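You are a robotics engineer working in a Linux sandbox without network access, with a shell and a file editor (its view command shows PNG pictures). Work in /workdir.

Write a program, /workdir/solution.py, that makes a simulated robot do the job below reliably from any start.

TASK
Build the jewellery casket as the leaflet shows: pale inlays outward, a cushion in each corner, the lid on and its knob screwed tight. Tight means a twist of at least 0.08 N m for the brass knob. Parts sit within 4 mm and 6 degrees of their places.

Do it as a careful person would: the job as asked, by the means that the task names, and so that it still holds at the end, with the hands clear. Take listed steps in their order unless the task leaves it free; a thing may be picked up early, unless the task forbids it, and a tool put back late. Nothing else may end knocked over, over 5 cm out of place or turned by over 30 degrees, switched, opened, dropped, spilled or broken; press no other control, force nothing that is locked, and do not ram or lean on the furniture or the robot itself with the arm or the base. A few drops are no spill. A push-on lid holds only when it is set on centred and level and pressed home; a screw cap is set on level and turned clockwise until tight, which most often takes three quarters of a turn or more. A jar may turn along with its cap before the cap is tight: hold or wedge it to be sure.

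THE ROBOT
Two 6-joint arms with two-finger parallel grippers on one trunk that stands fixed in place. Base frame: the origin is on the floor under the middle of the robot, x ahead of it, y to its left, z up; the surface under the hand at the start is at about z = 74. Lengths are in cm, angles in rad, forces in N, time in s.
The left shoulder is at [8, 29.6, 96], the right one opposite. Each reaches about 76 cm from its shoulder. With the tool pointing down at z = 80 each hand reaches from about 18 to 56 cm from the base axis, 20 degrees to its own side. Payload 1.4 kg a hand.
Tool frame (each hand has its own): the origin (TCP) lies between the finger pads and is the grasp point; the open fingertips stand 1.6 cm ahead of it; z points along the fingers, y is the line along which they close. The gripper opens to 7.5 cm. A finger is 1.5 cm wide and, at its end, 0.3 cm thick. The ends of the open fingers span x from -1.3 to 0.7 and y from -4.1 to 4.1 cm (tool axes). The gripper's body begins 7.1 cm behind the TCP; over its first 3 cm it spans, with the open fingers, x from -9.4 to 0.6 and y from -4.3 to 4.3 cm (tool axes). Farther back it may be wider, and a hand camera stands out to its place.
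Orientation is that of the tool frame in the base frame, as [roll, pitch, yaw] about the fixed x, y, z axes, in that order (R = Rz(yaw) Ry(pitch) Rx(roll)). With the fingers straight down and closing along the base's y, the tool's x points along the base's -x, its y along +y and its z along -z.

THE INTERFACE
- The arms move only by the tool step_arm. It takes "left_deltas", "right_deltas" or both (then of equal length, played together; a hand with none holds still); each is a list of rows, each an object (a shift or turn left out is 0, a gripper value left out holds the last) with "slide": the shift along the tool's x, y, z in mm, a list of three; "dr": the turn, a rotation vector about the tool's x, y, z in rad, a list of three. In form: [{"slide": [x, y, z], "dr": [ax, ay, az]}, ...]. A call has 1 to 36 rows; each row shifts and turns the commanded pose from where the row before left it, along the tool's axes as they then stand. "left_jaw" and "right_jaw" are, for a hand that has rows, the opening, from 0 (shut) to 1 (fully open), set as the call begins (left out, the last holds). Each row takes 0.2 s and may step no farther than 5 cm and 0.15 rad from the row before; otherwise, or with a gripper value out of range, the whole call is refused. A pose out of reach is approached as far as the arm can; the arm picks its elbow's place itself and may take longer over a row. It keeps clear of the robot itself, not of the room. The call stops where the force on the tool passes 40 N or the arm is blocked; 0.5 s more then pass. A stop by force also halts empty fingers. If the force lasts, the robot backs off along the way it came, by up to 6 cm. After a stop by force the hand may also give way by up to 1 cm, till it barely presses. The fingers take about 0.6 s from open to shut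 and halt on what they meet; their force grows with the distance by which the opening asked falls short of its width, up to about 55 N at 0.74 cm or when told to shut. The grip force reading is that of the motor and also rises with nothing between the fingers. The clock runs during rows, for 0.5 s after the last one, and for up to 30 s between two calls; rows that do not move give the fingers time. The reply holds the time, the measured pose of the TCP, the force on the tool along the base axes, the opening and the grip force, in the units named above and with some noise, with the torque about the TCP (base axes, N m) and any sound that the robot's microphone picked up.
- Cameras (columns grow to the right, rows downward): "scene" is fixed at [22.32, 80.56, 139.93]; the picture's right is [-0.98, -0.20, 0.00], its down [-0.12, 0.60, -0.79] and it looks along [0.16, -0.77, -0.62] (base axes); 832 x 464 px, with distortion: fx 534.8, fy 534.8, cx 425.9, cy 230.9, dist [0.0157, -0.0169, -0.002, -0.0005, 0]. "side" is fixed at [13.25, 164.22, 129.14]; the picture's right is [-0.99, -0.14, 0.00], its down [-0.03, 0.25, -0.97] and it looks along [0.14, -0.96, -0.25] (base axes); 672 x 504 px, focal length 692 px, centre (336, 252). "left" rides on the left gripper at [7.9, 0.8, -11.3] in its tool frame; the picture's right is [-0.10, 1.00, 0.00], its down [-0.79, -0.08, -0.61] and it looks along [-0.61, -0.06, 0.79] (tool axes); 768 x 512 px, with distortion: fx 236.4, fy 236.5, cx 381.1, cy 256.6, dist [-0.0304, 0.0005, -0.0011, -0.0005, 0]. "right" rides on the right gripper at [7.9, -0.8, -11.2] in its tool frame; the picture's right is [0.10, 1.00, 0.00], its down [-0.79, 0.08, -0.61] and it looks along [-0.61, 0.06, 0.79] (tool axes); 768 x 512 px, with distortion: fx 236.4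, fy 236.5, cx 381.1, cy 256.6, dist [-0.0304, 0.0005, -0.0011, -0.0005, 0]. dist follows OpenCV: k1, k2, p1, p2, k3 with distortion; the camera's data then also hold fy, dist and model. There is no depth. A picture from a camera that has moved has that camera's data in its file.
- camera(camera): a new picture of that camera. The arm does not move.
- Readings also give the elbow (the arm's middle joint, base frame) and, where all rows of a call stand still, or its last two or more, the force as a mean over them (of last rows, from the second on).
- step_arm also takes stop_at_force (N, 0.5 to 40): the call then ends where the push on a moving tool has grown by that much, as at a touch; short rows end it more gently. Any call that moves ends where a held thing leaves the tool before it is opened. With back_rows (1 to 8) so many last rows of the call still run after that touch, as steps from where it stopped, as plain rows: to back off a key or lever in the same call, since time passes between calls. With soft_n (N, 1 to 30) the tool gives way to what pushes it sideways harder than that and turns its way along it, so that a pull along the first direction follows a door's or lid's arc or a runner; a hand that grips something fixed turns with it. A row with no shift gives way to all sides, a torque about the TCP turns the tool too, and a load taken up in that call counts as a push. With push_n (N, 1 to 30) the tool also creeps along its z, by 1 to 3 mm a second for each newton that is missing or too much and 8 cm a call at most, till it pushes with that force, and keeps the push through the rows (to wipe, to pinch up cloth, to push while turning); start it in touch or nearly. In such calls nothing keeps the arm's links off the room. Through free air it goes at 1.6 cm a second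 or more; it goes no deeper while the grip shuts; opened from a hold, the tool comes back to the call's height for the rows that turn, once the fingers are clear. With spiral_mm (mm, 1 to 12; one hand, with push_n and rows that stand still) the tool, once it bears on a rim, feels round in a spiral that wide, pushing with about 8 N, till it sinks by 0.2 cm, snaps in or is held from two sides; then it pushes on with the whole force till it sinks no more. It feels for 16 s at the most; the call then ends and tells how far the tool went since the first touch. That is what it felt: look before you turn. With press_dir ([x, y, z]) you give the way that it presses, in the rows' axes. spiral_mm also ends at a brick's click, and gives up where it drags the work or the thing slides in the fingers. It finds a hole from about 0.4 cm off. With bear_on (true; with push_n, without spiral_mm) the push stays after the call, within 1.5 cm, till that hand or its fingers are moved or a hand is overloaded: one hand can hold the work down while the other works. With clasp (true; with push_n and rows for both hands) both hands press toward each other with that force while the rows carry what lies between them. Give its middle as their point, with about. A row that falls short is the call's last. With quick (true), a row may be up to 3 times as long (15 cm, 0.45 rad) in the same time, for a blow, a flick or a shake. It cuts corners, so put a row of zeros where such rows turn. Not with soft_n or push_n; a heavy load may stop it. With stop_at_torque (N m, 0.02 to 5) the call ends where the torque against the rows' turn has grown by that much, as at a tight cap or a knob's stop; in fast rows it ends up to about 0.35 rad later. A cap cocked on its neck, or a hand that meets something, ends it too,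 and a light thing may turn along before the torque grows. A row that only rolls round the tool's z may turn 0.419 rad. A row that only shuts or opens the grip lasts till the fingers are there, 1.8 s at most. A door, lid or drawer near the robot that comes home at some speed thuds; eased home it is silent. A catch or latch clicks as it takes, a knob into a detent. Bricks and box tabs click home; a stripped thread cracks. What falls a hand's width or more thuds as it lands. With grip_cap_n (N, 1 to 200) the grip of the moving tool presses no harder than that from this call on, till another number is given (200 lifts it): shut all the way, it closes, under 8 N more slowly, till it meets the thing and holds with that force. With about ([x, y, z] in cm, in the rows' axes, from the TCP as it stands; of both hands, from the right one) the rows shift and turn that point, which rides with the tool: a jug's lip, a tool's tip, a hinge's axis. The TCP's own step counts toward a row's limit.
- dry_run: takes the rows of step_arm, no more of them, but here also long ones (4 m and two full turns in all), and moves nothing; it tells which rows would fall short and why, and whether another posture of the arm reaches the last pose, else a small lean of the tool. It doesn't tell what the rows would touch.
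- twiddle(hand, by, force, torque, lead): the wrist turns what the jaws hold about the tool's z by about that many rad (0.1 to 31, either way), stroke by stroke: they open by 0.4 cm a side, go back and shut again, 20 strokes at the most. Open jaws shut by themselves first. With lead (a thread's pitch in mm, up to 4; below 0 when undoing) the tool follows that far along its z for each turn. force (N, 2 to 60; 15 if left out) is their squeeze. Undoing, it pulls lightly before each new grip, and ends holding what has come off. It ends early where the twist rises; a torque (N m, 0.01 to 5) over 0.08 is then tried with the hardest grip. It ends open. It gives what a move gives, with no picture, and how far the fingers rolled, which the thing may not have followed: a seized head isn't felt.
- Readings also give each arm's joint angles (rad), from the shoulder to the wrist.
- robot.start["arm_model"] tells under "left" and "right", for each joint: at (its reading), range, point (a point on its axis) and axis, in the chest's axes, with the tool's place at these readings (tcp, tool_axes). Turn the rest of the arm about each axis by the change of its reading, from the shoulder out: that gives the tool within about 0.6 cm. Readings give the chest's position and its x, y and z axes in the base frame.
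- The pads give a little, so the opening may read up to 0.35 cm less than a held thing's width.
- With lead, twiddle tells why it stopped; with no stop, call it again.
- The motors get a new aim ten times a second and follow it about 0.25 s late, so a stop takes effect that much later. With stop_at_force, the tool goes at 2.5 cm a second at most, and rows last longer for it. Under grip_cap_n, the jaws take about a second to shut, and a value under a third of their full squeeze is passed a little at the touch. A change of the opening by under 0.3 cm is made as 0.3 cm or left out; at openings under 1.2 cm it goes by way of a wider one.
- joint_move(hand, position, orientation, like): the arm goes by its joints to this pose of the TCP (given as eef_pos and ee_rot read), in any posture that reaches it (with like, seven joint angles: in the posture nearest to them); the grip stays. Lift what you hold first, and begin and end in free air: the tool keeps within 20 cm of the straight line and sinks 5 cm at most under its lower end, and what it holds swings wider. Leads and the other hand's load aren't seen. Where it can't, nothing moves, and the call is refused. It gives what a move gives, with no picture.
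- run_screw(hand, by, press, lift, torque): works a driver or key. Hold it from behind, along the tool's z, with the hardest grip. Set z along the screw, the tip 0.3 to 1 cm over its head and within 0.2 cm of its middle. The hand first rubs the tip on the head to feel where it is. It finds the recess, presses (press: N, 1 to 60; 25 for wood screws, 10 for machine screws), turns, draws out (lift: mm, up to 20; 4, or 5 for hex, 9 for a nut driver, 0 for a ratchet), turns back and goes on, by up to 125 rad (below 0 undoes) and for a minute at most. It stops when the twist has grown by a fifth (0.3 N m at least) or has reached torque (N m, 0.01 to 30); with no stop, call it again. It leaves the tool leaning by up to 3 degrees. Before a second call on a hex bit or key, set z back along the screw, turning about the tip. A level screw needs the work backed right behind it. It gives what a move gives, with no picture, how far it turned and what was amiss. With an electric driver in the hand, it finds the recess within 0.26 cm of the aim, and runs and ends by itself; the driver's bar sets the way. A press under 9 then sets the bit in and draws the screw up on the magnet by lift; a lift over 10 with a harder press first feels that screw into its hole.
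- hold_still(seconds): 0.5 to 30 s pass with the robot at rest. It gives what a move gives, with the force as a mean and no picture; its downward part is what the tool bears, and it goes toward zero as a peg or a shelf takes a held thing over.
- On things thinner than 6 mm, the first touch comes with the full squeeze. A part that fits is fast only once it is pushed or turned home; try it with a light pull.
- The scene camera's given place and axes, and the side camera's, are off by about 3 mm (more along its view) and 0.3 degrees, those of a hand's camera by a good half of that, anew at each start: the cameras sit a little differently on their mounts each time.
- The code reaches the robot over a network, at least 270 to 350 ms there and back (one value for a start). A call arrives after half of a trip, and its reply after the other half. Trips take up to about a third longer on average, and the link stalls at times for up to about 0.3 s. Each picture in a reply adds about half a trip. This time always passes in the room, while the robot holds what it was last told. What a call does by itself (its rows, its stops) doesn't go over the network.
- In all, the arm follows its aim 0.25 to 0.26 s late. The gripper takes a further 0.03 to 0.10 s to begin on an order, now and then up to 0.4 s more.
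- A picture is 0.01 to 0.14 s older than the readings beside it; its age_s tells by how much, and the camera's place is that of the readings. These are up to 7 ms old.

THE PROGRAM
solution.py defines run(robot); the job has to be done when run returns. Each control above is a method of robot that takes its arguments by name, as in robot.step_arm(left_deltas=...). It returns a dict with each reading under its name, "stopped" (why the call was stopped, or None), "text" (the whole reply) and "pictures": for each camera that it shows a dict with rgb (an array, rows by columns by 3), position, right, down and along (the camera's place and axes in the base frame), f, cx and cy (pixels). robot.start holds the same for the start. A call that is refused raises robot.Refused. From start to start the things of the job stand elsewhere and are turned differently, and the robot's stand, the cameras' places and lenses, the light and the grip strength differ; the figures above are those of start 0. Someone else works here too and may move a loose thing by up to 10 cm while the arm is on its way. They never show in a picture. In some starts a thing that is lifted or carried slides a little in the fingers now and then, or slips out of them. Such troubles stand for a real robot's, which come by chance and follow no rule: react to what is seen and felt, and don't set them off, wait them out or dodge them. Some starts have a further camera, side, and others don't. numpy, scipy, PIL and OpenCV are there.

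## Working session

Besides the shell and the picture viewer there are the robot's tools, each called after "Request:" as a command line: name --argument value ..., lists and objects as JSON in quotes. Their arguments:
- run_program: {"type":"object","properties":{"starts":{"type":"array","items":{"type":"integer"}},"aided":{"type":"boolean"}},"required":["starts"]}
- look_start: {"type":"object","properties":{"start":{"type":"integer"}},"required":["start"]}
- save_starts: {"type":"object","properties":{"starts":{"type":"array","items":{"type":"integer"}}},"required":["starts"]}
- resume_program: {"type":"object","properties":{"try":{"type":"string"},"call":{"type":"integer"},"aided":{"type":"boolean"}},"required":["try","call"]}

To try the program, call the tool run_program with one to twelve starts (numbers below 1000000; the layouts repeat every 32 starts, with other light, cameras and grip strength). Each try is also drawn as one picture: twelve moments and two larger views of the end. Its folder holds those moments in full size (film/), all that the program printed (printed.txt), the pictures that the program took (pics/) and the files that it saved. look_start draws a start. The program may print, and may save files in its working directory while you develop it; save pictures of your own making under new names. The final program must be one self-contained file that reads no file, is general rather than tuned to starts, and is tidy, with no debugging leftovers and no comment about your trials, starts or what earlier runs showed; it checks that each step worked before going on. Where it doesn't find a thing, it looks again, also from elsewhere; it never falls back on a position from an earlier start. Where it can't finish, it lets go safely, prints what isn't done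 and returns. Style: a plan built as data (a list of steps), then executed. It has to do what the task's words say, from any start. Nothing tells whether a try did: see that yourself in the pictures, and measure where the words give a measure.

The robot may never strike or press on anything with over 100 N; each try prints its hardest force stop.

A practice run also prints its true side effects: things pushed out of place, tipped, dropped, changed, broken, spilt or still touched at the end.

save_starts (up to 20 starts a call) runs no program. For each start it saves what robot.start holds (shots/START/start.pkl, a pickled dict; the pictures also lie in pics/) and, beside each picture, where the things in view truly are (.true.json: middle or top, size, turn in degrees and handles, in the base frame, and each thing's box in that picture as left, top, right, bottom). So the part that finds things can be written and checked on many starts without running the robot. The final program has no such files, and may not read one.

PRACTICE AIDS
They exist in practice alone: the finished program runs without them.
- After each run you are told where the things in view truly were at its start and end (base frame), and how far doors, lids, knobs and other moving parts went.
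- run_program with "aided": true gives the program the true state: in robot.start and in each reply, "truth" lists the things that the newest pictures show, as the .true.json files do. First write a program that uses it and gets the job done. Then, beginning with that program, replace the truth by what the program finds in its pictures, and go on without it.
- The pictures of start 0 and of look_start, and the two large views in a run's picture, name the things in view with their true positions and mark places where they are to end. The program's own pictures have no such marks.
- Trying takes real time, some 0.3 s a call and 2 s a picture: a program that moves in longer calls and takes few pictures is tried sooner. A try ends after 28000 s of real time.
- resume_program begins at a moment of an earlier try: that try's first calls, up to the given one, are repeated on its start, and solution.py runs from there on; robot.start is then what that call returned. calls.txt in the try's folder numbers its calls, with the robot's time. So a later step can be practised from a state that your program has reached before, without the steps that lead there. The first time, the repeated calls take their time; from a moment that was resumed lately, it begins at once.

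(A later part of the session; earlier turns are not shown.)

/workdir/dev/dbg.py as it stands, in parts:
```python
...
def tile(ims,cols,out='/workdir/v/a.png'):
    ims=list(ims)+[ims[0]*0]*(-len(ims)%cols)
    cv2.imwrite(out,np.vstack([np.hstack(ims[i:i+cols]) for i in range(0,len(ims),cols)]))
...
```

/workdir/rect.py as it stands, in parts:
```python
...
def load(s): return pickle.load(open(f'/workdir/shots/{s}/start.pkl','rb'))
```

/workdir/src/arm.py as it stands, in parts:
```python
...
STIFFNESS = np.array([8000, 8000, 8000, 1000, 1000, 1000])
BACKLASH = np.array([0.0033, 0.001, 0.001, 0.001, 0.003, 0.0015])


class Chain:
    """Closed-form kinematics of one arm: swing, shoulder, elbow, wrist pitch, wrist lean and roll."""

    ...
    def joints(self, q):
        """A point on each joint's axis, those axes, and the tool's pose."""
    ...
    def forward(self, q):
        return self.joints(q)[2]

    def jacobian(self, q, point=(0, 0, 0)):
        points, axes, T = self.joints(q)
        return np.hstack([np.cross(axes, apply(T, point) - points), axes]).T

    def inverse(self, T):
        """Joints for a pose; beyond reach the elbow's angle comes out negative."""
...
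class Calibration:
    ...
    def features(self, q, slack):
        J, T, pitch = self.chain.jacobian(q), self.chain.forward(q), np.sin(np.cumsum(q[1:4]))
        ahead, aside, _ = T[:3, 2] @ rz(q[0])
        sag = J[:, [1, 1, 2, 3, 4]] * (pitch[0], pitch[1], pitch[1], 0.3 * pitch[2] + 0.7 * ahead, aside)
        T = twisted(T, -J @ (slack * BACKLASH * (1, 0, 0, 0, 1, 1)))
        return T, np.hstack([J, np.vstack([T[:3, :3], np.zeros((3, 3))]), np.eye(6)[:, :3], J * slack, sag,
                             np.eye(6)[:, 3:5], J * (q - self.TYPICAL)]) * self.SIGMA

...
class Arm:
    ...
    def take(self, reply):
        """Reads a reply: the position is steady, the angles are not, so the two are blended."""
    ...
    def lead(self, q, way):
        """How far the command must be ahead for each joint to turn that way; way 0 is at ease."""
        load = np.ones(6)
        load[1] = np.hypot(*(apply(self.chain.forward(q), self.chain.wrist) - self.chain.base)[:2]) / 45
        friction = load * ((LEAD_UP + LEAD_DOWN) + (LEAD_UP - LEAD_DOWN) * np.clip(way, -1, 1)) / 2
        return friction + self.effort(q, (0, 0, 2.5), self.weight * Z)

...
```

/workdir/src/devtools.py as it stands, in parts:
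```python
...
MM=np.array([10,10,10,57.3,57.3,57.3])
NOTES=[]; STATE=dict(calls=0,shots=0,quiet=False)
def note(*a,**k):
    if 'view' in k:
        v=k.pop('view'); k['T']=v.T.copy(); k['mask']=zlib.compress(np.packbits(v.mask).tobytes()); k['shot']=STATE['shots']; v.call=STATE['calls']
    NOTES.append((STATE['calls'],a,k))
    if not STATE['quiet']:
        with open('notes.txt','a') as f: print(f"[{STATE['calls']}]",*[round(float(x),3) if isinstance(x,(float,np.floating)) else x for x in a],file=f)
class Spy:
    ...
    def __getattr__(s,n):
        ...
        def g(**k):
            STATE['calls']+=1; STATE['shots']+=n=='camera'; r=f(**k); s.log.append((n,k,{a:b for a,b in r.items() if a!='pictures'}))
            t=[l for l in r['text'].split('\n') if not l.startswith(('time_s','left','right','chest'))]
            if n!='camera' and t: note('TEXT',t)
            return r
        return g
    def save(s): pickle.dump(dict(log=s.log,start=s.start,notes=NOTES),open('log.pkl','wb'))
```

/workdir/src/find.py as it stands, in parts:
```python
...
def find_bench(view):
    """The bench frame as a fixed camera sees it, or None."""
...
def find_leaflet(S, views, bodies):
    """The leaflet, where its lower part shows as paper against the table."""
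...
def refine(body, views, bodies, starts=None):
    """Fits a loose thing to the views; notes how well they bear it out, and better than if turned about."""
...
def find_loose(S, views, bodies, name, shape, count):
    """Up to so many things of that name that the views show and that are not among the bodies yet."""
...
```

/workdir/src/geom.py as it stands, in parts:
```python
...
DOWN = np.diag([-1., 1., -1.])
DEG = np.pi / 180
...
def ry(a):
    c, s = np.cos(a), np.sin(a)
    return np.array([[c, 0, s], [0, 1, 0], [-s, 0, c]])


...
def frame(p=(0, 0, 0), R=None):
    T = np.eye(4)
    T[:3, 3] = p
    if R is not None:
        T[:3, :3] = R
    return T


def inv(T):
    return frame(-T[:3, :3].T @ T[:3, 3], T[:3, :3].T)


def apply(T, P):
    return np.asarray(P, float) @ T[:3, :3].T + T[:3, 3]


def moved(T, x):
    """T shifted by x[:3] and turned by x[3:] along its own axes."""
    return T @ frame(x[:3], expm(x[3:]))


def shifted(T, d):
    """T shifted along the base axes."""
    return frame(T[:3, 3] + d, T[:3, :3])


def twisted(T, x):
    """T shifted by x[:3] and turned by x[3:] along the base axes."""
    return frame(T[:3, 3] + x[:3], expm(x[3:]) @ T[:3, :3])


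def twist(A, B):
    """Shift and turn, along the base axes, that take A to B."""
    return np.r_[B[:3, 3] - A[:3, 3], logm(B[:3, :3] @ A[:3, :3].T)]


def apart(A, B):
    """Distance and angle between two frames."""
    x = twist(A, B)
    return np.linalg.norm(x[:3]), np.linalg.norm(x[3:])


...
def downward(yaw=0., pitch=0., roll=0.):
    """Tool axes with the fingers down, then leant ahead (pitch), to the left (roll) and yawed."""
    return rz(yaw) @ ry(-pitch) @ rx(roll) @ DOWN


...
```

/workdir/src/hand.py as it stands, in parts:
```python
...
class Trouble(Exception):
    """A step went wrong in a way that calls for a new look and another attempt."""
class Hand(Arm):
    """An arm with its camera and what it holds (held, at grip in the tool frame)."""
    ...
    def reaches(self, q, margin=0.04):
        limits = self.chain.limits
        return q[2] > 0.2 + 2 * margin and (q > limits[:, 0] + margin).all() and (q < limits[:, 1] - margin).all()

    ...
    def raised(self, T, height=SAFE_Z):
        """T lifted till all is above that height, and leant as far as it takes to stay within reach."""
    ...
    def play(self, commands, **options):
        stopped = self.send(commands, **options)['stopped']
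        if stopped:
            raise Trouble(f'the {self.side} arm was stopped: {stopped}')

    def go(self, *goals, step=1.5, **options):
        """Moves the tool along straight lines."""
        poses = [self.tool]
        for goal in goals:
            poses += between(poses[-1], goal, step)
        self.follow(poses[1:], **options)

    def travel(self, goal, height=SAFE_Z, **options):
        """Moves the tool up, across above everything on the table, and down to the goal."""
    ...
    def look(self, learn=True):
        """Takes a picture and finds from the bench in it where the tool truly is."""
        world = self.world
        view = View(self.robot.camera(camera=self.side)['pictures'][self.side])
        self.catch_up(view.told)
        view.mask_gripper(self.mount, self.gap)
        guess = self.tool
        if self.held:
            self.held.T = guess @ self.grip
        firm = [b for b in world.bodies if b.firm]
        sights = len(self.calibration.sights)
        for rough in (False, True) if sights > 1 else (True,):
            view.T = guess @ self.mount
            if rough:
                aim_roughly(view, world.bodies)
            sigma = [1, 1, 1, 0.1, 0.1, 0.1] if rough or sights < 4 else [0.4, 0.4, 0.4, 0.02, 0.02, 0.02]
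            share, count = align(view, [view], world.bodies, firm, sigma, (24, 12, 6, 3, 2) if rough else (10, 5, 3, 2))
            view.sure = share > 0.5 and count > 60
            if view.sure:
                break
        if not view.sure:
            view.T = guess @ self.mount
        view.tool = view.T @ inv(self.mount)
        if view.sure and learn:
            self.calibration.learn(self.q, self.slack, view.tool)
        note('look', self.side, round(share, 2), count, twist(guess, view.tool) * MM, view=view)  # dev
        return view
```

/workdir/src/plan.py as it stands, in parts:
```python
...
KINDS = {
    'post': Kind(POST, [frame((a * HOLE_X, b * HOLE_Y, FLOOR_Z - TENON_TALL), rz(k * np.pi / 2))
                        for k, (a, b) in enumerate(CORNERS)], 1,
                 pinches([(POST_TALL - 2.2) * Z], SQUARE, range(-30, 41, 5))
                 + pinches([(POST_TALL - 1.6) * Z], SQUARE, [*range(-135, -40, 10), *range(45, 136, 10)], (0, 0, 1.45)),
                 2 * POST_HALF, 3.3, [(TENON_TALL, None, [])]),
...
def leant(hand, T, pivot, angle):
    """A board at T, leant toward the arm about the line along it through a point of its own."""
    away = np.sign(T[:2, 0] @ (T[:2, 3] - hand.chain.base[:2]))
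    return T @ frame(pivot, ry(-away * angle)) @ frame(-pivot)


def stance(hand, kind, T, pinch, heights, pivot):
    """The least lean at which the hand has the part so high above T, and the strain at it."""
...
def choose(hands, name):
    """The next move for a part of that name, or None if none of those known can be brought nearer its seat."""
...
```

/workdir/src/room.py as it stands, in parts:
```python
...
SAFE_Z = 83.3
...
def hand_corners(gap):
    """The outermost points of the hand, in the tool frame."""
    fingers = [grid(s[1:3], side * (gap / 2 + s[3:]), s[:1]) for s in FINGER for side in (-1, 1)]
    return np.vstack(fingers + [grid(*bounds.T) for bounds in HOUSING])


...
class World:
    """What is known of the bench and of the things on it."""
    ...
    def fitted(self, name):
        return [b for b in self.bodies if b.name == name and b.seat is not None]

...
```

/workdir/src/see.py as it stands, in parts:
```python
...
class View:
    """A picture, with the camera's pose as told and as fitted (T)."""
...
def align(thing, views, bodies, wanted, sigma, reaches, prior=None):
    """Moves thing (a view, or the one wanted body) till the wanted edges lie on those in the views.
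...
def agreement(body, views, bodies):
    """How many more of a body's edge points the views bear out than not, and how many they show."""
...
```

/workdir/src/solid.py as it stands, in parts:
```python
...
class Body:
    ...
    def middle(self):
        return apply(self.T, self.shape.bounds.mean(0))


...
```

```bash
cd /workdir && cat >> src/hand.py <<'EOF'

    def nudge(self, goal, rider=np.eye(4), within=0.03, length=0., landing=True):
        """Brings a frame that rides with the tool over the goal, by the joints that rub least.

        For a landing it aims so that the shoulder's swing will set the frame down on the goal.
        """
        light, misses = [0, 3, 4, 5], []
        weight = np.array([100, 100, 2, 50, 50, max(50, 100 * length)])
        for _ in range(12):
            J, miss = self.chain.jacobian(self.q, rider[:3, 3]), twist(self.tool @ rider, goal)
            slope = landing * J[:2, 1] / J[2, 1]
            miss[:3], J[:2] = (*(miss[:2] - slope * miss[2]), 0), J[:2] - slope[:, None] * J[2]
            misses.append(max(np.hypot(*miss[:2]), 1.4 * length * abs(miss[5])))
            if misses[-1] < within:
                break
            if misses[-1] > 1.5:
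                raise Trouble(f'the {self.side} hand does not come where it is sent')
            turn = np.zeros(6)
            turn[light] = np.linalg.lstsq(np.vstack([J[:, light] * weight[:, None], np.diag([500, 100, 100, 100])]),
                                          np.r_[miss * weight, np.zeros(4)], rcond=None)[0]
            way, ease = np.sign(turn), self.q + self.lead(self.q, 0)
            verge = way * (self.q + self.lead(self.q, way) - ease) * BREAKAWAY
            ahead = way * np.maximum(verge, way * (self.command - ease)) + 0.9 * turn + 0.5 * (way - self.slack) * PLAY
            self.play([np.where(np.abs(turn) > 0.0007, ease + ahead, np.where(BREAKAWAY > 0, self.command, ease))])
        note('nudged', np.array(misses) * 10)  # dev

    def land(self, depth):
        """Swings the shoulder alone, so far as takes the held thing down by that much."""
        ease = self.q + self.lead(self.q, 0)
        swing = depth / -self.chain.jacobian(self.q, self.grip[:3, 3])[2, 1]
        commands = np.tile(ease + 0.6 * (self.command - ease), (5, 1))
        commands[:, 1] = self.q[1] + self.lead(self.q, 1)[1] + np.linspace(0, swing, 5)
        self.play(commands)

    def relax(self):
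        """Takes all push off the joints."""
        self.play([self.q + self.lead(self.q, 0)])

    def set_jaw(self, opening, force=200):
        """Opens or shuts the fingers and waits till they are there."""
        self.play([self.command] * (7 if force < 200 else 4), jaw=opening, grip_cap_n=force)
        if self.gap > opening + 0.15 and self.squeeze < 0.6 * min(force, 40) or self.gap < opening - 0.3:
            self.play([self.command] * 6)
        note('jaw', opening, force, '->', self.gap, self.squeeze)  # dev

    def hold(self, body, grip):
        self.held, self.grip, self.weight = body, grip, 0.006 * body.shape.volume
        body.firm = False

    def let_go(self, opening):
        """Opens the fingers, with the arm at ease."""
        self.held.T = self.tool @ self.grip
        self.held, self.weight = None, 0
        self.relax()
        self.set_jaw(opening)
EOF
python3 - <<'EOF'
p='/workdir/src/arm.py'; s=open(p).read()
s=s.replace('''BACKLASH = np.array([0.0033, 0.001, 0.001, 0.001, 0.003, 0.0015])
''','''BACKLASH = np.array([0.0033, 0.001, 0.001, 0.001, 0.003, 0.0015])
PLAY = BACKLASH * (1, 0, 0, 0, 1, 1)
# The share of its lead at which a resting joint is about to turn; the heavy ones are not nudged.
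BREAKAWAY = np.array([0.7, 0, 0, 1.05, 1.15, 0.85])
''').replace("-J @ (slack * BACKLASH * (1, 0, 0, 0, 1, 1))","-J @ (slack * PLAY)")
open(p,'w').write(s)
EOF
cat > src/work.py <<'EOF'
from plan import *

# ---------------------------------------------------------------- taking and placing parts

# Where to aim, in cm from the seat as it is seen, on one attempt after another.
JITTER = 0.065 * np.array([(0, 0), (0, 0), (1, 0), (-1, 0), (0, 1), (0, -1), (1, 1), (-1, -1), (1, -1), (-1, 1),
                           (2, 0), (-2, 0), (0, 2), (0, -2)])
PAD = frame(1.0 * Z)


def fit_in_place(body, views, bodies, sigma, prior=None):
    """Fits a part that should be at rest close to a known pose; gives how well the views bear it out."""
    align(body, views, bodies, [body], sigma, (6, 3, 2), prior)
    score, count = agreement(body, views, bodies)
    return score / (count + 20)


def inspect(hand, body):
    """Looks at a part from close by, and puts its pose right."""
    world, before = hand.world, body.T
    view = hand.look()
    if not view.sure:
        raise Trouble(f'the bench does not show beside the {body.name}')
    if body.name in ('post', 'cushion', 'knob'):
        refine(body, [view], world.bodies)
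    else:
        body.merit = fit_in_place(body, [view], world.bodies, [0.1, 0.1, 0.01, 0.002, 0.03 * (body.name != 'lid'), 0.02] + np.full(6, 1e-3))
    note('inspect', body.name, body.merit, body.margin, twist(before, body.T) * MM, body=body)  # dev
    if body.merit < 0.02:
        world.bodies.remove(body)
        raise Trouble(f'the {body.name} is not where it was seen')
    distance, angle = apart(before, body.T)
    if distance > 1.2 or angle > 0.3 and body.name != 'knob':
        raise Trouble(f'the {body.name} lies otherwise than it seemed')


def fit_held(hand, view, pinch, sigma):
    """Finds how the held part lies in the hand; sigma is along and about the tool's axes at the pads."""
    body, pad = hand.held, pinch @ PAD
    R = pad[:3, :3]
    root = np.block([[R, np.cross(pad[:3, 3], R.T).T], [np.zeros((3, 3)), R]]) * sigma
    body.T = view.tool @ hand.grip
    merit = fit_in_place(body, [view], hand.world.bodies, root)
    grip = inv(view.tool) @ body.T
    note('held', merit, twist(hand.grip @ pad, grip @ pad) * MM, 'pad', twist(PAD, grip @ pad) * MM, body=body)  # dev
    hand.grip = grip
    return merit


def pick(hand, body, pinch):
    """Takes a part and lifts it clear."""
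    kind = KINDS[body.name]

    def goal():
        lean, cost = stance(hand, kind, body.T, pinch, (0, 1.5), pinch[:3, 3])
        if np.isinf(cost):
            raise Trouble(f'the {body.name} is out of reach that way')
        return leant(hand, body.T, (pinch @ PAD)[:3, 3], lean) @ pinch

    hand.travel(hand.raised(goal()), jaw=kind.opening)
    inspect(hand, body)
    top = apply(body.T, body.shape.P)[:, 2].max()
    hand.go(hand.raised(goal(), top + 0.5), step=1.2)
    inspect(hand, body)
    T = goal()
    hand.go(T, step=0.8)
    hand.nudge(T, within=0.08, landing=False)
    hand.look()
    pad = inv(hand.tool) @ body.T @ pinch @ PAD
    hand.set_jaw(0, kind.force)
    if not kind.width - 0.45 - 0.5 * (body.name == 'cushion') < hand.gap < kind.width + 0.6:
        hand.set_jaw(kind.opening)
        hand.go(hand.raised(hand.tool))
        raise Trouble(f'the fingers did not close on the {body.name}')
    squared = frame(pad[:3, 3] * (1, 0, 1), ry(np.arctan2(pad[0, 2], pad[2, 2])))
    hand.hold(body, squared @ inv(pinch @ PAD))
    hand.go(shifted(hand.tool, 1.5 * Z), step=0.5, ease=False)
    hand.travel(hand.raised(hand.tool))
    fit_held(hand, hand.look(), pinch, [0.06, 0.15, 0.04, 0.01, 0.006, 0.015])


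def aim(hand, seat, level, view):
    """The seat as the parts that take the held one at that level truly stand."""
    world, gates = hand.world, KINDS[hand.held.name].gates
    _, name, points = ([gates[0]] + [gate for gate in gates if gate[0] > level - 0.4])[-1]
    if not name:
        return seat
    points, shifts = apply(seat, np.c_[points, np.full(len(points), gates[0][0])]), []
    for point in points:
        host = min(world.fitted(name), key=lambda b: np.linalg.norm(b.middle() - point))
        if view.sure:
            fit_in_place(host, [view], world.bodies, [0.03, 0.03, 0.005, 0.003, 0.003, 0.1 / host.shape.bounds[1, 1] / 4], host.T)
        shifts.append(apply(host.T @ inv(host.seat), point) - point)
    arms, shifts = (points - points.mean(0)) * (1, 1, 0), np.array(shifts) * (1, 1, 0)
    turn = np.cross(arms, shifts)[:, 2].sum() / ((arms ** 2).sum() + 1e-6)
    note('aim', name, shifts[:, :2].ravel() * 10, turn / DEG)  # dev
    return twisted(seat, np.r_[shifts.mean(0), 0, 0, turn])


def height(hand, seat):
    """How far the highest end of the held part's lower edge is above the seat."""
    ends = hand.held.shape.bounds[1, 1] * np.array([-Y, Y])
    return apply(hand.tool @ hand.grip, ends)[:, 2].max() - seat[2, 3]


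def sink(hand, seat):
    """Lowers the held part into its seat for as long as it follows; gives the height at which it stays."""
    for _ in range(8):
        level = max(height(hand, seat) - 1.6, -0.45)
        hand.go(shifted(seat, level * Z) @ inv(hand.grip), step=0.3, ease=False)
        note('sink', level, height(hand, seat), hand.force)  # dev
        if level < -0.4 or height(hand, seat) > level + 0.5:
            break
    hand.look(learn=False)
    return hand.held.T[2, 3] - seat[2, 3]


def insert(hand, seat, pinch):
    """Feels the held part into its seat."""
    kind = KINDS[hand.held.name]
    level, length = kind.gates[0][0], hand.held.shape.bounds[1, 1]
    hand.travel(shifted(seat, (level + 1.3) * Z) @ inv(hand.grip))
    target = aim(hand, seat, level, hand.look())
    for jitter in JITTER:
        J = hand.chain.jacobian(hand.q, hand.grip[:3, 3])
        entry = shifted(target, np.r_[jitter, level])
        hand.go(shifted(entry, 0.45 * J[:3, 1] / J[2, 1]) @ inv(hand.grip), step=0.4)
        for within in (0.04, 0.03):
            target = aim(hand, seat, level, hand.look())
            entry = shifted(target, np.r_[jitter, level])
            hand.nudge(entry, hand.grip, within, length)
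        hand.land(height(hand, entry) + 0.6)
        hand.look(learn=False)
        note('landed', jitter * 10, 'read', height(hand, entry) * 10, 'seen', twist(entry, hand.held.T) * MM, body=hand.held)  # dev
        if hand.held.T[2, 3] < entry[2, 3] - 0.2:
            level = sink(hand, target)
            note('sunk', level * 10, twist(target, hand.held.T) * MM, body=hand.held)  # dev
            if level < 0.12:
                return
        hand.go(shifted(hand.tool, 0.7 * Z), step=0.3)
    raise Trouble(f'the {hand.held.name} does not go in')


def lower(hand, T):
    """Brings the held part down to a pose that needs no feeling for."""
    hand.travel(shifted(T, 1.5 * Z) @ inv(hand.grip))
    hand.look()
    hand.go(shifted(T, 0.4 * Z) @ inv(hand.grip), step=0.4)
    hand.nudge(T, hand.grip, 0.06)
    hand.land(height(hand, T) + 0.1)


def place(move):
    """Puts the held part at its target, lets go, and checks that it stays there."""
    hand, body, target = move.hand, move.body, move.target
    kind = KINDS[body.name]
    if not move.final:
        lower(hand, shifted(target, -0.1 * Z))
    elif body.name == 'cushion':
        tool = target @ inv(hand.grip)
        lower(hand, shifted(target, (RIM_Z - 0.1 - apply(tool, hand_corners(hand.gap))[:, 2].min()) * Z))
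    else:
        insert(hand, target, move.pinch)
    hand.let_go(kind.opening - 0.7 * move.final)
    hand.travel(hand.raised(hand.tool, SAFE_Z + 0.5))
    body.T = target
    merit = fit_in_place(body, [hand.look()], hand.world.bodies, [0.15, 0.15, 0.02, 0.005, 0.005, 0.05])
    note('left', body.name, merit, twist(target, body.T) * MM, body=body)  # dev
    if move.final:
        body.seat = target
EOF
python3 - <<'EOF'
p='/workdir/src/hand.py'; s=open(p).read()
s=s.replace('''        view.tool = view.T @ inv(self.mount)
''','''        view.tool = view.T @ inv(self.mount)
        if self.held:
            self.held.T = view.tool @ self.grip
''')
open(p,'w').write(s)
p='/workdir/src/devtools.py'; s=open(p).read()
s=s.replace('''    NOTES.append(''','''    if 'body' in k:
        b=k.pop('body'); k['name']=b.name; k['pose']=b.T.copy(); k['of_shot']=STATE['shots']
    NOTES.append(''')
s=s.replace("    def save(s): pickle.dump(dict(log=s.log,start=s.start,notes=NOTES),open('log.pkl','wb'))","""    def save(s): pickle.dump(dict(log=s.log,start=s.start,notes=NOTES),open('log.pkl','wb'))
class _P(pickle.Pickler):
    def persistent_id(s,o):
        if isinstance(o,Spy): return 'robot'
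        if type(o).__name__=='Shape':
            import kit; return [n for n,v in vars(kit).items() if v is o][0]
        if type(o).__name__=='View': return 'view'
def checkpoint(job,label=''):
    note('CHECKPOINT',label)
    with open(f"ck{STATE['calls']:04d}.pkl",'wb') as f: _P(f).dump(job.__dict__)
def restore(job,robot):
    import kit,json
    if robot.start['time_s']<1: return False
    path=json.load(open('/workdir/resume.json'))['file']
    class U(pickle.Unpickler):
        def persistent_load(s,n): return robot if n=='robot' else None if n=='view' else getattr(kit,n)
    job.__dict__.update(U(open(path,'rb')).load()); STATE['calls']=int(path[-8:-4])
    for b in job.world.bodies: b.views=[]
    job.views=[]
    return True""")
open(p,'w').write(s)
EOF
cat > src/job.py <<'EOF'
from work import *

# ---------------------------------------------------------------- the job

# The leaflet's steps in their order: which part, and how many of it.
PLAN = [('post', 4), ('long panel', 2), ('short panel', 2), ('long divider', 1), ('cross divider', 2),
        ('cushion', 4), ('lid', 1), ('knob', 1)]
STREWN = {'cushion': 4, 'knob': 1, 'post': 4}
# Where each hand looks over its side of the bench from: x, y from the base, z, yaw and pitch.
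LOOKOUTS = ((-14, 22, 98, 0, 0), (-9, 24, 93, -75, 0), (-14, 4, 94, 15, 10), (-6, 2, 92, -60, 5))


class Job:
    def __init__(self, robot):
        self.robot, self.world, self.hands, self.busy = robot, None, [], []

    def begin(self):
        """Finds the bench and everything on it."""
        S = find_bench(View(self.robot.start['pictures']['scene']))
        self.world = World(S)
        self.hands = [Hand(self.robot, side, self.world) for side in ('left', 'right')]
        self.busy = list(self.hands)
        views = self.survey()
        self.world.bodies.append(find_leaflet(S, views, self.world.bodies))
        self.search(views)

    def use(self, hand):
        """Gets every other hand out of the way."""
        for other in self.busy:
            if other is not hand:
                other.travel(frame((27, other.sense * 47, 100), downward(other.sense * 0.3)), 88)
        self.busy = [hand] if hand else []

    def survey(self):
        """Pictures of the whole bench, from the fixed camera and from both hands."""
        world = self.world
        self.use(None)
        scene = View(self.robot.camera(camera='scene')['pictures']['scene'])
        firm = [b for b in world.bodies if b.firm]
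        align(scene, [scene], world.bodies, firm, [1, 1, 1, 0.01, 0.01, 0.01], (10, 6, 3, 2))
        note('scene', view=scene)  # dev
        views = [scene]
        for hand in self.hands[::-1]:
            self.use(hand)
            for x, y, z, yaw, pitch in LOOKOUTS:
                place = (np.clip(world.S[0, 3] + x, 30, 44), world.S[1, 3] + hand.sense * y, z)
                hand.travel(hand.raised(frame(place, downward(hand.sense * yaw * DEG, pitch * DEG))), 88)
                views.append(hand.look())
        return [view for view in views if view is scene or view.sure]

    def search(self, views):
        """Looks in the views for the strewn parts whose places are not known."""
        world = self.world
        for name, count in STREWN.items():
            missing = count - sum(b.name == name for b in world.bodies)
            if missing:
                world.bodies += find_loose(world.S, views, world.bodies, name, KINDS[name].shape, missing)

    def fit(self, name):
        """Brings one part of that name into its seat."""
        for _ in range(8):
            checkpoint(self, name)  # dev
            move = choose(self.hands, name)
            note('move', move.hand.side, move.body.middle(), move.target[:3, 3], move.final, 'tool', Rotation.from_matrix((move.target @ move.pinch)[:3, :3] @ DOWN).as_euler('xyz') / DEG)  # dev
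            self.use(move.hand)
            try:
                pick(move.hand, move.body, move.pinch)
            except Trouble as trouble:
                note('TROUBLE', trouble)  # dev
                if move.hand.held or move.body not in self.world.bodies:
                    raise
                continue
            place(move)
            if move.final:
                return


def run(robot):
    robot = Spy(robot)  # dev
    job = Job(robot)
    try:
        if not restore(job, robot):
            job.begin()
        for name, count in PLAN:
            while len(job.world.fitted(name)) < count:
                job.fit(name)
    finally:
        robot.save()
EOF
cat > solution.py <<'EOF'
import sys; sys.path.insert(0,'/workdir/src')
from job import *
PLAN[:]=PLAN[:6]
EOF
python3 -c "import solution"
```

```text
(no output)
```

Request:
run_program --starts '[0]'

```text
start 0: the program crashed; ended at 116 s after 31 calls; force stops 0; side effects: none; picture: runs/011_start0/film.png
truly, at the start (base frame, cm): corner post middle [40.5, 25.8, 78.2], turned 7.0 degrees; corner post middle [26.6, 26.7, 78.2], turned -94.0 degrees; corner post middle [22.3, 26.8, 77.1], turned -10.0 degrees; corner post middle [23.7, -16.6, 77.1], turned -48.0 degrees; long side panel middle [53.4, 34.5, 77.6], turned -90.0 degrees; long side panel middle [49.1, 34.5, 77.6], turned -90.0 degrees; short end panel middle [44.8, 34.5, 77.6], turned -90.0 degrees; short end panel middle [40.5, 34.5, 77.6], turned -90.0 degrees; long divider middle [36.2, 34.5, 76.8], turned -90.0 degrees; cross divider middle [31.9, 34.5, 76.8], turned -90.0 degrees; cross divider middle [27.6, 34.5, 76.8], turned -90.0 degrees; red velvet cushion middle [37.4, -18.9, 76.5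], turned 177.0 degrees; red velvet cushion middle [28.7, -28.7, 76.0], turned 53.0 degrees; red velvet cushion middle [25.0, -7.8, 76.5], turned 69.0 degrees; red velvet cushion middle [23.4, 8.8, 76.2], turned 131.0 degrees; casket lid middle [48.7, -15.0, 77.5], turned -90.0 degrees
truly, at the end (base frame, cm): corner post middle [40.5, 25.8, 78.2], turned 7.0 degrees; corner post middle [30.4, 25.9, 76.0], turned -103.0 degrees; corner post middle [22.9, 26.2, 75.5], turned 0.0 degrees; corner post middle [23.7, -16.6, 77.1], turned -48.0 degrees; long side panel middle [53.4, 34.5, 77.6], turned -90.0 degrees; long side panel middle [49.1, 34.5, 77.6], turned -90.0 degrees; short end panel middle [44.8, 34.5, 77.6], turned -90.0 degrees; short end panel middle [40.5, 34.5, 77.6], turned -90.0 degrees; long divider middle [36.2, 34.5, 76.8], turned -90.0 degrees; cross divider middle [31.9, 34.5, 76.8], turned -90.0 degrees; cross divider middle [27.6, 34.5, 76.8], turned -90.0 degrees; red velvet cushion middle [37.4, -18.9, 76.5], turned 177.0 degrees; red velvet cushion middle [28.7, -28.7, 76.0], turned 53.0 degrees; red velvet cushion middle [25.0, -7.8, 76.5], turned 69.0 degrees; red velvet cushion middle [23.4, 8.8, 76.2], turned 131.0 degrees; casket lid middle [48.7, -15.0, 77.5], turned -90.0 degrees
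Traceback (most recent call last):
  File "/workdir/src/job.py", line 86, in run
    job.fit(name)
    ~~~~~~~^^^^^^
  File "/workdir/src/job.py", line 67, in fit
    pick(move.hand, move.body, move.pinch)
    ~~~~^^^^^^^^^^^^^^^^^^^^^^^^^^^^^^^^^^
  File "/workdir/src/work.py", line 61, in pick
    inspect(hand, body)
    ~~~~~~~^^^^^^^^^^^^
  File "/workdir/src/work.py", line 31, in inspect
    raise Trouble(f'the {body.name} is not where it was seen')
hand.Trouble: the post is not where it was seen
```

```bash
cd /workdir; cut -c1-220 runs/011_start0/notes.txt
```

```text
[1] follow left 11 q err [-0.37 -0.76 -1.78  1.36  1.65  2.64] way [ 1.  1.  1. -1. -1.  1.] F [-0.2 -1.5  1.3]
[2] follow right 17 q err [  1.86  -2.49 -10.56  -1.61  -3.44   1.15] way [-1.  -1.  -0.9  1.   1.  -1. ] F [ 2.2 -0.1  1.3]
[3] scene
[4] follow right 15 q err [-5.27  0.69  0.33 -1.13 10.82 -3.18] way [ 1.  1. -1. -1.  1.  1.] F [-3.  -2.5 -1.2]
[5] look right 0.89 1029 [ 5.93 -2.43  1.35 -1.87 -3.66  1.19]
[6] follow right 15 q err [-1.75  0.19 -2.39  0.48 -1.77  1.94] way [ 1.  1.  1. -1.  1. -1.] F [1.6 1.1 1.9]
[7] look right 0.93 277 [-2.07  0.09 -0.3   0.04 -0.12 -0.  ]
[8] follow right 21 q err [-1.06  0.16 -2.81  3.96  2.09 -3.04] way [ 1.  1. -1.  1. -1.  1.] F [-3.6 -6.5 -2.5]
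[9] look right 0.89 1119 [-3.6  -0.48 -2.68 -0.48 -0.21  0.01]
[10] follow right 16 q err [-2.15  5.05 -9.93  6.71 -3.75  2.5 ] way [-1.  1. -1. -1.  1. -1.] F [-3.4 -2.8 -1. ]
[11] look right 0.9 738 [ 1.32 -0.27  0.5  -0.03 -0.    0.16]
[12] follow right 22 q err [-1.41  0.8  -1.2  -0.21 -2.94 -2.22] way [-1. -1.  1.  1. -1. -1.] F [2.3 0.  1.6]
[13] follow left 9 q err [ 1.96  0.21 -2.04  0.81 -4.    2.08] way [-1.   -1.    1.   -1.   -0.83 -1.  ] F [3.4 2.8 0.7]
[14] look left 0.9 1045 [ 4.41 -4.72  0.51  1.17 -1.71 -5.23]
[15] follow left 14 q err [-1.09  1.04  2.89 -0.09  2.35 -0.8 ] way [-1.  1.  1. -1. -1.  1.] F [-0.2  0.5  1.6]
[16] look left 0.88 788 [-1.66 -1.48  0.45 -0.05  0.03 -0.14]
[17] follow left 22 q err [-0.18  0.85  2.99  0.09 -2.99  3.05] way [-1. -1. -1. -1.  1. -1.] F [ 2.7 -1.  -1.3]
[18] look left 0.86 981 [ 5.89 -0.18 -0.34  1.   -0.13 -0.11]
[19] follow left 15 q err [-3.91 -2.43  6.68 -5.25  4.44 -1.75] way [-1.  1. -1.  1. -1.  1.] F [-6.1  4.4 -2.4]
[20] look left 0.87 468 [ 2.83  0.91 -0.85  0.23 -0.04  0.02]
[20] candidate cushion 0.85 0.466 190.121 [-21.57  -1.19  76.16] 0.917 False
[20] candidate cushion 0.832 0.467 214.445 [-20.03 -17.83  76.51] 1.0 False
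[20] candidate cushion 0.808 0.369 153.753 [ -7.57 -28.9   76.53] 1.0 False
[20] candidate cushion 0.729 0.483 106.298 [-16.29 -38.71  75.96] 0.943 False
[20] candidate knob 0.327 0.259 65.272 [-13.22   7.49  76.97] 1.0 False
[20] candidate post 0.845 0.174 8.699 [-4.51 15.8  78.23] 1.0 False
[20] candidate post 0.632 0.356 14.312 [-21.26 -26.62  77.13] 1.0 False
[20] candidate post 0.604 -0.193 12.196 [-18.63  17.37  78.23] 1.0 False
[20] candidate post 0.6 0.381 18.71 [-22.67  16.82  77.14] 1.0 False
[20] candidate post 0.562 0.144 2.676 [21.49  3.01 76.82] 0.404 True
[20] candidate post 0.373 -0.108 6.418 [ 17.92 -15.33  77.13] 1.0 True
[20] candidate post 0.319 -0.133 2.246 [-22.77  15.68  77.13] 1.0 True
[20] candidate post 0.304 0.033 4.147 [ 17.88 -13.37  76.46] 0.431 True
[20] candidate post 0.249 -0.072 0.677 [19.32 -8.01 77.12] 1.0 True
[20] candidate post 0.237 -0.013 3.801 [22.65  6.09 77.12] 1.0 True
[20] CHECKPOINT post
[20] choose post 1 1 [[2.12 7.02 2.58]
 [1.   1.77 0.98]
 [1.29 1.95 1.14]
 [0.8  1.61 1.28]]
[20] move left [ 24.44 -17.24  77.13] [51.08 17.54 75.45] True tool [  0.   -20.   -89.65]
[21] follow left 14 q err [-4.6  -4.9   7.71 -7.12  7.48 -5.27] way [-1.  1. -1. -1. -1.  1.] F [-5.3 10.5 -0.9]
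[22] look left 0.79 61 [ 2.81  1.1  -1.69  0.28 -0.29  0.07]
[22] inspect post 0.165 0.353 [-0.5   0.02 -0.    0.04  0.02 -2.49]
[23] follow left 5 q err [ 0.9  -0.06 -3.01  1.98  8.07 -3.97] way [ 1.  1.  1. -1. -1.  1.] F [ 0.7 -3.1  1.6]
[24] look left 0.79 61 [ 0.24  0.41  1.08  0.09 -0.13  0.16]
[24] inspect post 0.046 0.01 [ -0.4    0.13  -0.     0.25  -0.18 -88.72]
[24] TROUBLE the post lies otherwise than it seemed
[24] CHECKPOINT post
[24] choose post 1 2 [[2.13 2.31 2.57]
 [1.   1.64 0.99]
 [1.29 0.99 1.14]
 [0.8  2.05 1.28]]
[24] move left [22.76 26.18 77.14] [51.08 17.54 75.45] True tool [ 0.   -5.    0.35]
[25] follow left 20 q err [-44.4   42.74 -56.5   14.84 -20.66  54.26] way [ 1. -1.  1. -1.  1. -1.] F [ 4.4 -2.   0.3]
[26] slipped left [ 0.94 -0.   -0.21]
[26] look left 0.87 568 [ 0.13 -0.31 -0.13  0.02  0.02  0.02]
[26] inspect post 0.211 6.344 [ 0.03  0.04 -0.04  0.   -0.1  -0.26]
[27] follow left 5 q err [-45.65  21.31 -69.09  39.66 -13.07  40.22] way [ 1.  1.  1. -1.  1. -1.] F [-0.6  0.   2.8]
[28] look left 0.87 544 [ 0.11  0.13 -0.19  0.02 -0.06  0.09]
[28] inspect post 0.211 5.824 [ 0.1   0.07 -0.04  0.02 -0.09  0.3 ]
[29] follow left 8 q err [-49.09   8.83 -66.28  53.4  -11.41  44.89] way [ 1.  1.  1. -1.  1. -1.] F [-0.8 -0.6  1.2]
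[29] TROUBLE the left hand does not come where it is sent
[29] CHECKPOINT post
[29] choose post 1 2 [[2.13 2.31 2.62]
 [1.   1.64 0.99]
 [1.29 0.99 1.16]
 [0.8  2.05 1.28]]
[29] move left [22.76 26.19 77.14] [51.08 17.54 75.45] True tool [ 0.   -5.    0.35]
[30] follow left 7 q err [-51.9   40.78 -75.35  28.24 -11.33  52.7 ] way [ 1. -1.  1.  1.  1. -1.] F [ 3.7 -1.9 -0.4]
[31] look left 0.88 605 [ 0.16 -0.6   0.11  0.03 -0.03 -0.54]
[31] inspect post -0.251 2.652 [   0.96    0.81    0.      0.61   -0.13 -171.38]
[31] TROUBLE the post is not where it was seen
```

View /workdir/runs/011_start0/film.png

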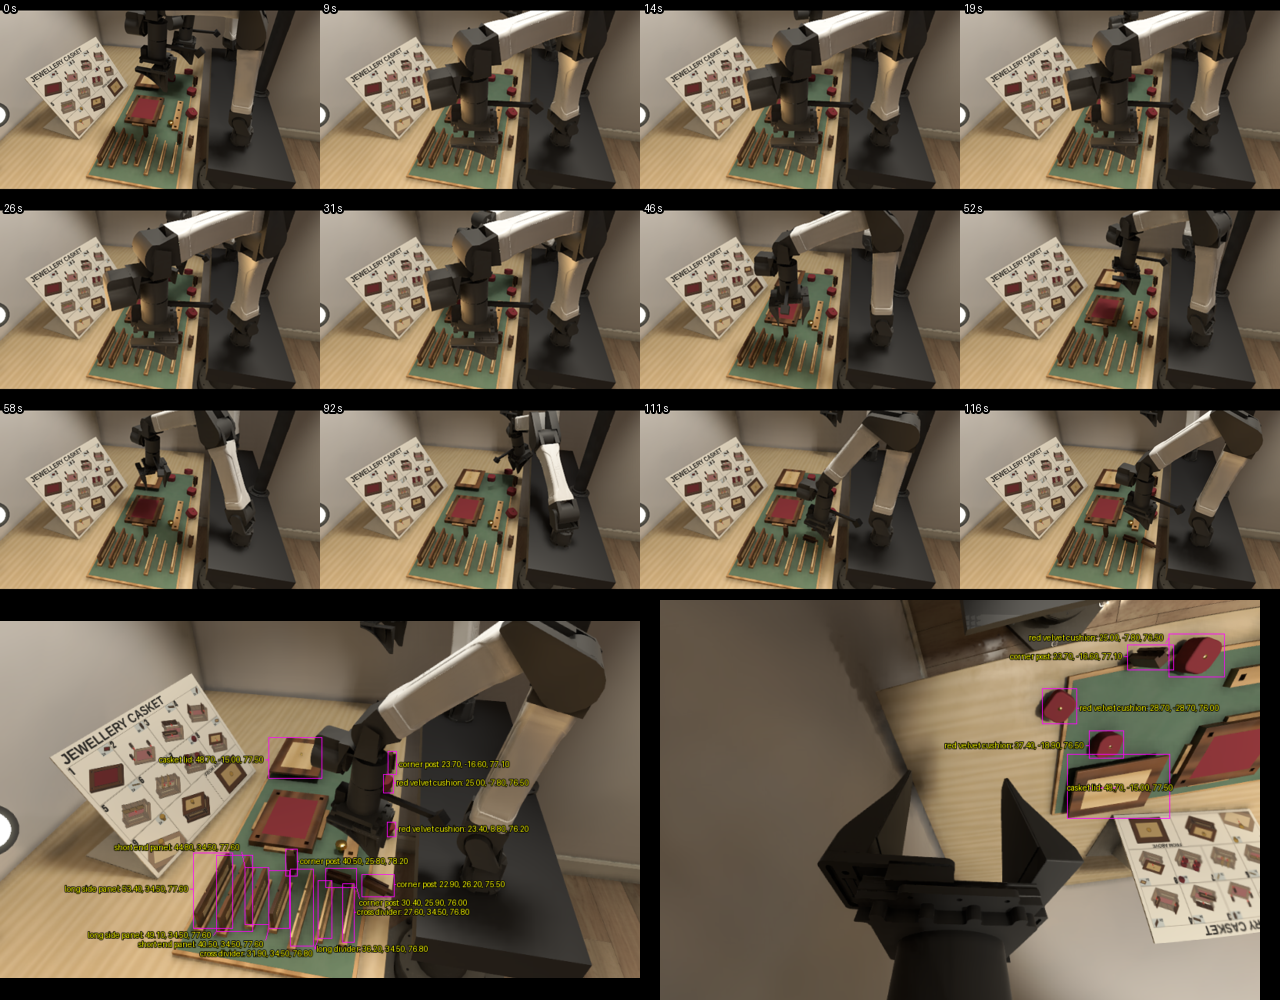

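```bash
cd /workdir; cat > t8.py <<'EOF'
from t6 import *
L=pickle.load(open('runs/011_start0/log.pkl','rb')); r=R(0); r.start=L['start']; a=Arm(r,'left'); T=a.chain.forward(a.q)
print(a.chain.limits.T)
for i,(n,k,rep) in enumerate(L['log'],1):
    if n=='step_arm' and 'left_deltas' in k:
        for row in k['left_deltas']:
            T=moved(T,np.r_[np.array(row['slide'])/10,row['dr']])
            if i==25: print(a.chain.inverse(T),T[:3,3],np.linalg.norm(row['slide']).round(),np.linalg.norm(row['dr']).round(2))
        a.take(rep)
        if i in(23,25,27): print(i,rep['time_s'],twist(T,a.read)*MM); 
        if i==25: print(rep['text'])
EOF
python3 t8.py
```

```text
[[-3.019 -1.536 -0.205 -1.296 -1.536 -2.06 ]
 [ 2.583  2.06   2.814  1.776  1.536  2.059]]
23 95.2 [ 1.161 -1.122  6.703 -0.021 -0.838  0.434]
[-1.149  0.895  0.766  1.346 -0.357  1.152] [ 24.295 -15.707  85.806] 40.0 0.05
[-1.149  0.888  0.733  1.387 -0.355  1.151] [ 24.278 -15.643  86.993] 12.0 0.0
[-1.114  0.86   0.804  1.352 -0.332  1.104] [ 25.733 -14.004  86.409] 23.0 0.09
[-1.081  0.822  0.86   1.336 -0.321  1.062] [ 26.841 -12.458  86.717] 19.0 0.08
[-1.046  0.788  0.907  1.325 -0.31   1.02 ] [ 27.95  -10.911  87.025] 19.0 0.08
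[-1.013  0.749  0.963  1.31  -0.299  0.977] [28.855 -9.283 87.291] 19.0 0.08
[-0.978  0.715  1.01   1.298 -0.288  0.936] [29.759 -7.654 87.556] 19.0 0.08
[-0.945  0.677  1.065  1.283 -0.276  0.893] [30.456 -5.969 87.774] 18.0 0.08
[-0.911  0.643  1.113  1.271 -0.265  0.852] [31.152 -4.285 87.993] 18.0 0.08
[-0.878  0.605  1.168  1.256 -0.254  0.809] [31.639 -2.572 88.161] 18.0 0.08
[-0.843  0.571  1.216  1.244 -0.243  0.768] [32.126 -0.86  88.329] 18.0 0.08
[-0.81   0.533  1.271  1.229 -0.232  0.725] [32.407  0.855 88.444] 17.0 0.08
[-0.775  0.498  1.32   1.217 -0.22   0.684] [32.687  2.57  88.559] 17.0 0.08
[-0.742  0.461  1.373  1.202 -0.209  0.641] [32.767  4.261 88.618] 17.0 0.08
[-0.708  0.426  1.423  1.19  -0.198  0.6  ] [32.847  5.952 88.677] 17.0 0.08
[-0.675  0.389  1.476  1.175 -0.187  0.556] [32.735  7.597 88.677] 16.0 0.08
[-0.64   0.354  1.526  1.163 -0.176  0.515] [32.623  9.241 88.677] 16.0 0.08
[-0.607  0.317  1.579  1.148 -0.164  0.472] [32.33  10.816 88.617] 16.0 0.08
[-0.572  0.282  1.629  1.136 -0.153  0.431] [32.038 12.392 88.556] 16.0 0.08
[-0.54   0.245  1.682  1.121 -0.142  0.388] [31.581 13.879 88.433] 16.0 0.08
[-0.504  0.21   1.732  1.109 -0.131  0.347] [31.123 15.365 88.31 ] 16.0 0.08
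[-0.472  0.174  1.785  1.094 -0.119  0.304] [30.516 16.746 88.124] 15.0 0.08
[-0.437  0.138  1.835  1.082 -0.108  0.263] [29.909 18.127 87.937] 15.0 0.08
[-0.404  0.102  1.888  1.067 -0.097  0.22 ] [29.17  19.388 87.685] 15.0 0.08
[-0.369  0.066  1.938  1.054 -0.086  0.179] [28.432 20.648 87.434] 15.0 0.08
[-0.337  0.03   1.991  1.04  -0.075  0.135] [27.582 21.776 87.117] 14.0 0.08
[-0.301 -0.006  2.042  1.027 -0.063  0.095] [26.732 22.904 86.801] 14.0 0.08
[-0.269 -0.042  2.094  1.013 -0.052  0.051] [25.79  23.891 86.419] 14.0 0.08
[-0.234 -0.078  2.145  1.    -0.041  0.011] [24.848 24.878 86.037] 14.0 0.08
[-0.202 -0.114  2.197  0.986 -0.03  -0.033] [23.836 25.718 85.59 ] 14.0 0.08
[-0.166 -0.15   2.248  0.973 -0.019 -0.073] [22.824 26.558 85.144] 14.0 0.08
[-0.149 -0.168  2.275  0.966 -0.013 -0.095] [22.282 26.939 84.89 ] 7.0 0.04
[-0.143 -0.174  2.283  0.964 -0.011 -0.102] [22.112 27.058 84.811] 2.0 0.01
[-0.141 -0.176  2.286  0.963 -0.01  -0.104] [22.05  27.102 84.782] 1.0 0.0
[-0.141 -0.176  2.286  0.963 -0.01  -0.104] [22.05  27.102 84.782] 0.0 0.0
[-0.145 -0.17   2.278  0.969 -0.016 -0.097] [22.109 26.964 84.865] 2.0 0.01
25 104.2 [ 10.008 -11.837   4.851  -1.163   0.632  -6.333]
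time_s: 104.2
left_eef_pos: [23.11, 25.78, 85.35]
left_ee_rot: [-3.098, 0.054, 2.985]
left_contact_force: [4.4, -2.0, 0.3]
left_torque: [-0.05, 0.1, -0.09]
left_finger_gap: 3.3
left_finger_force: 0.1
left_joint angles: [0.192, -0.12, 0.0, 2.456, 0.75, 1.529, 0.035]
left_elbow: [4.8, 30.18, 122.2]
left hand out of reach, approached as far as the arm can: row 31 (row 31: the arm would meet the robot's body; short by 0.6 cm and 0.035 rad)
right_eef_pos: [26.76, -45.94, 99.76]
right_ee_rot: [3.079, -0.021, 2.819]
right_contact_force: [1.3, -0.3, 1.2]
right_torque: [-0.04, -0.03, -0.03]
right_finger_gap: 7.49
right_finger_force: 0.2
right_joint angles: [-0.637, 0.157, 0.0, 1.592, 1.433, 1.518, -0.314]
right_elbow: [10.89, -33.6, 122.1]
left joints allow a turn about the tool's z of: [2.269, -2.094]
chest position: [0.0, 0.01, 96.0]
chest axes: [[1.0, 0.0, 0.0], [0.0, 1.0, 0.0], [0.0, 0.0, 1.0]]
27 107.3 [ 13.864 -12.015  11.649  -1.036  -0.492  -5.586]
```

```bash
cd /workdir; python3 - <<'EOF'
p='/workdir/src/devtools.py'; s=open(p).read()
s=s.replace("""if not l.startswith(('time_s','left','right','chest'))]""","""if not l.startswith(('time_s','left_','right_','chest','left joints','right joints'))]""")
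open(p,'w').write(s)
EOF
cat > solution.py <<'EOF'
import sys; sys.path.insert(0,'/workdir/src')
from job import *
def run(robot):
    robot=Spy(robot)
    try: go(robot)
    finally: robot.save()
def rows(Ts,last):
    out=[]
    for T in Ts:
        x=twist(np.eye(4),inv(last)@T); out.append({'slide':(10*x[:3]).tolist(),'dr':x[3:].tolist()}); last=T
    return out
def go(robot):
    W=World(frame((45,10,0))); L,R=[Hand(robot,s,W) for s in('left','right')]
    R.travel(frame((27,-47,100),downward(-.3)),88)
    L.travel(frame((36,20,95),downward()),88)
    T=frame((36,22,92),downward(.2,.1))
    r=robot.joint_move(hand='left',position=T[:3,3].tolist(),orientation=Rotation.from_matrix(T[:3,:3]).as_euler('xyz').tolist()); L.take(r); L.command=L.chain.inverse(T); note('jm',(L.q-L.command)*1e3)
    for p in((40,25,90),(34,15,94),(38,10,90),(36,22,95)): L.go(frame(p,downward()))
    rng=np.random.default_rng(0); here=L.chain.forward(L.command); res=[]
    while len(res)<500:
        y,z,yaw,pitch=rng.uniform(-15,50),rng.uniform(75,90),rng.uniform(-170,150),rng.uniform(-35,35)
        Ts=[frame((x,y,z),downward(yaw*DEG,pitch*DEG)) for x in np.arange(32,14.6,-.5)]
        ok=[L.reaches(L.chain.inverse(T),.03) for T in Ts]+[False]; n=ok.index(False)
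        if n<18: continue
        STATE['quiet']=len(res)>6
        r=robot.dry_run(left_deltas=rows(Ts[:n],here)); res.append((Ts[:n],r['text']))
    pickle.dump(res,open('dry.pkl','wb'))
EOF
```

```text
(no output)
```

Request:
run_program --starts '[0]'

```text
start 0: the program ran to its end; ended at 199 s after 507 calls; force stops 0; side effects: none; picture: runs/012_start0/film.png
truly, at the start (base frame, cm): corner post middle [40.5, 25.8, 78.2], turned 7.0 degrees; corner post middle [26.6, 26.7, 78.2], turned -94.0 degrees; corner post middle [22.3, 26.8, 77.1], turned -10.0 degrees; corner post middle [23.7, -16.6, 77.1], turned -48.0 degrees; long side panel middle [53.4, 34.5, 77.6], turned -90.0 degrees; long side panel middle [49.1, 34.5, 77.6], turned -90.0 degrees; short end panel middle [44.8, 34.5, 77.6], turned -90.0 degrees; short end panel middle [40.5, 34.5, 77.6], turned -90.0 degrees; long divider middle [36.2, 34.5, 76.8], turned -90.0 degrees; cross divider middle [31.9, 34.5, 76.8], turned -90.0 degrees; cross divider middle [27.6, 34.5, 76.8], turned -90.0 degrees; red velvet cushion middle [37.4, -18.9, 76.5], turned 177.0 degrees; red velvet cushion middle [28.7, -28.7, 76.0], turned 53.0 degrees; red velvet cushion middle [25.0, -7.8, 76.5], turned 69.0 degrees; red velvet cushion middle [23.4, 8.8, 76.2], turned 131.0 degrees; casket lid middle [48.7, -15.0, 77.5], turned -90.0 degrees
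truly, at the end (base frame, cm): corner post middle [40.5, 25.8, 78.2], turned 7.0 degrees; corner post middle [26.6, 26.7, 78.2], turned -94.0 degrees; corner post middle [22.3, 26.8, 77.1], turned -10.0 degrees; corner post middle [23.7, -16.6, 77.1], turned -48.0 degrees; long side panel middle [53.4, 34.5, 77.6], turned -90.0 degrees; long side panel middle [49.1, 34.5, 77.6], turned -90.0 degrees; short end panel middle [44.8, 34.5, 77.6], turned -90.0 degrees; short end panel middle [40.5, 34.5, 77.6], turned -90.0 degrees; long divider middle [36.2, 34.5, 76.8], turned -90.0 degrees; cross divider middle [31.9, 34.5, 76.8], turned -90.0 degrees; cross divider middle [27.6, 34.5, 76.8], turned -90.0 degrees; red velvet cushion middle [37.4, -18.9, 76.5], turned 177.0 degrees; red velvet cushion middle [28.7, -28.7, 76.0], turned 53.0 degrees; red velvet cushion middle [25.0, -7.8, 76.5], turned 69.0 degrees; red velvet cushion middle [23.4, 8.8, 76.2], turned 131.0 degrees; casket lid middle [48.7, -15.0, 77.5], turned -90.0 degrees
```

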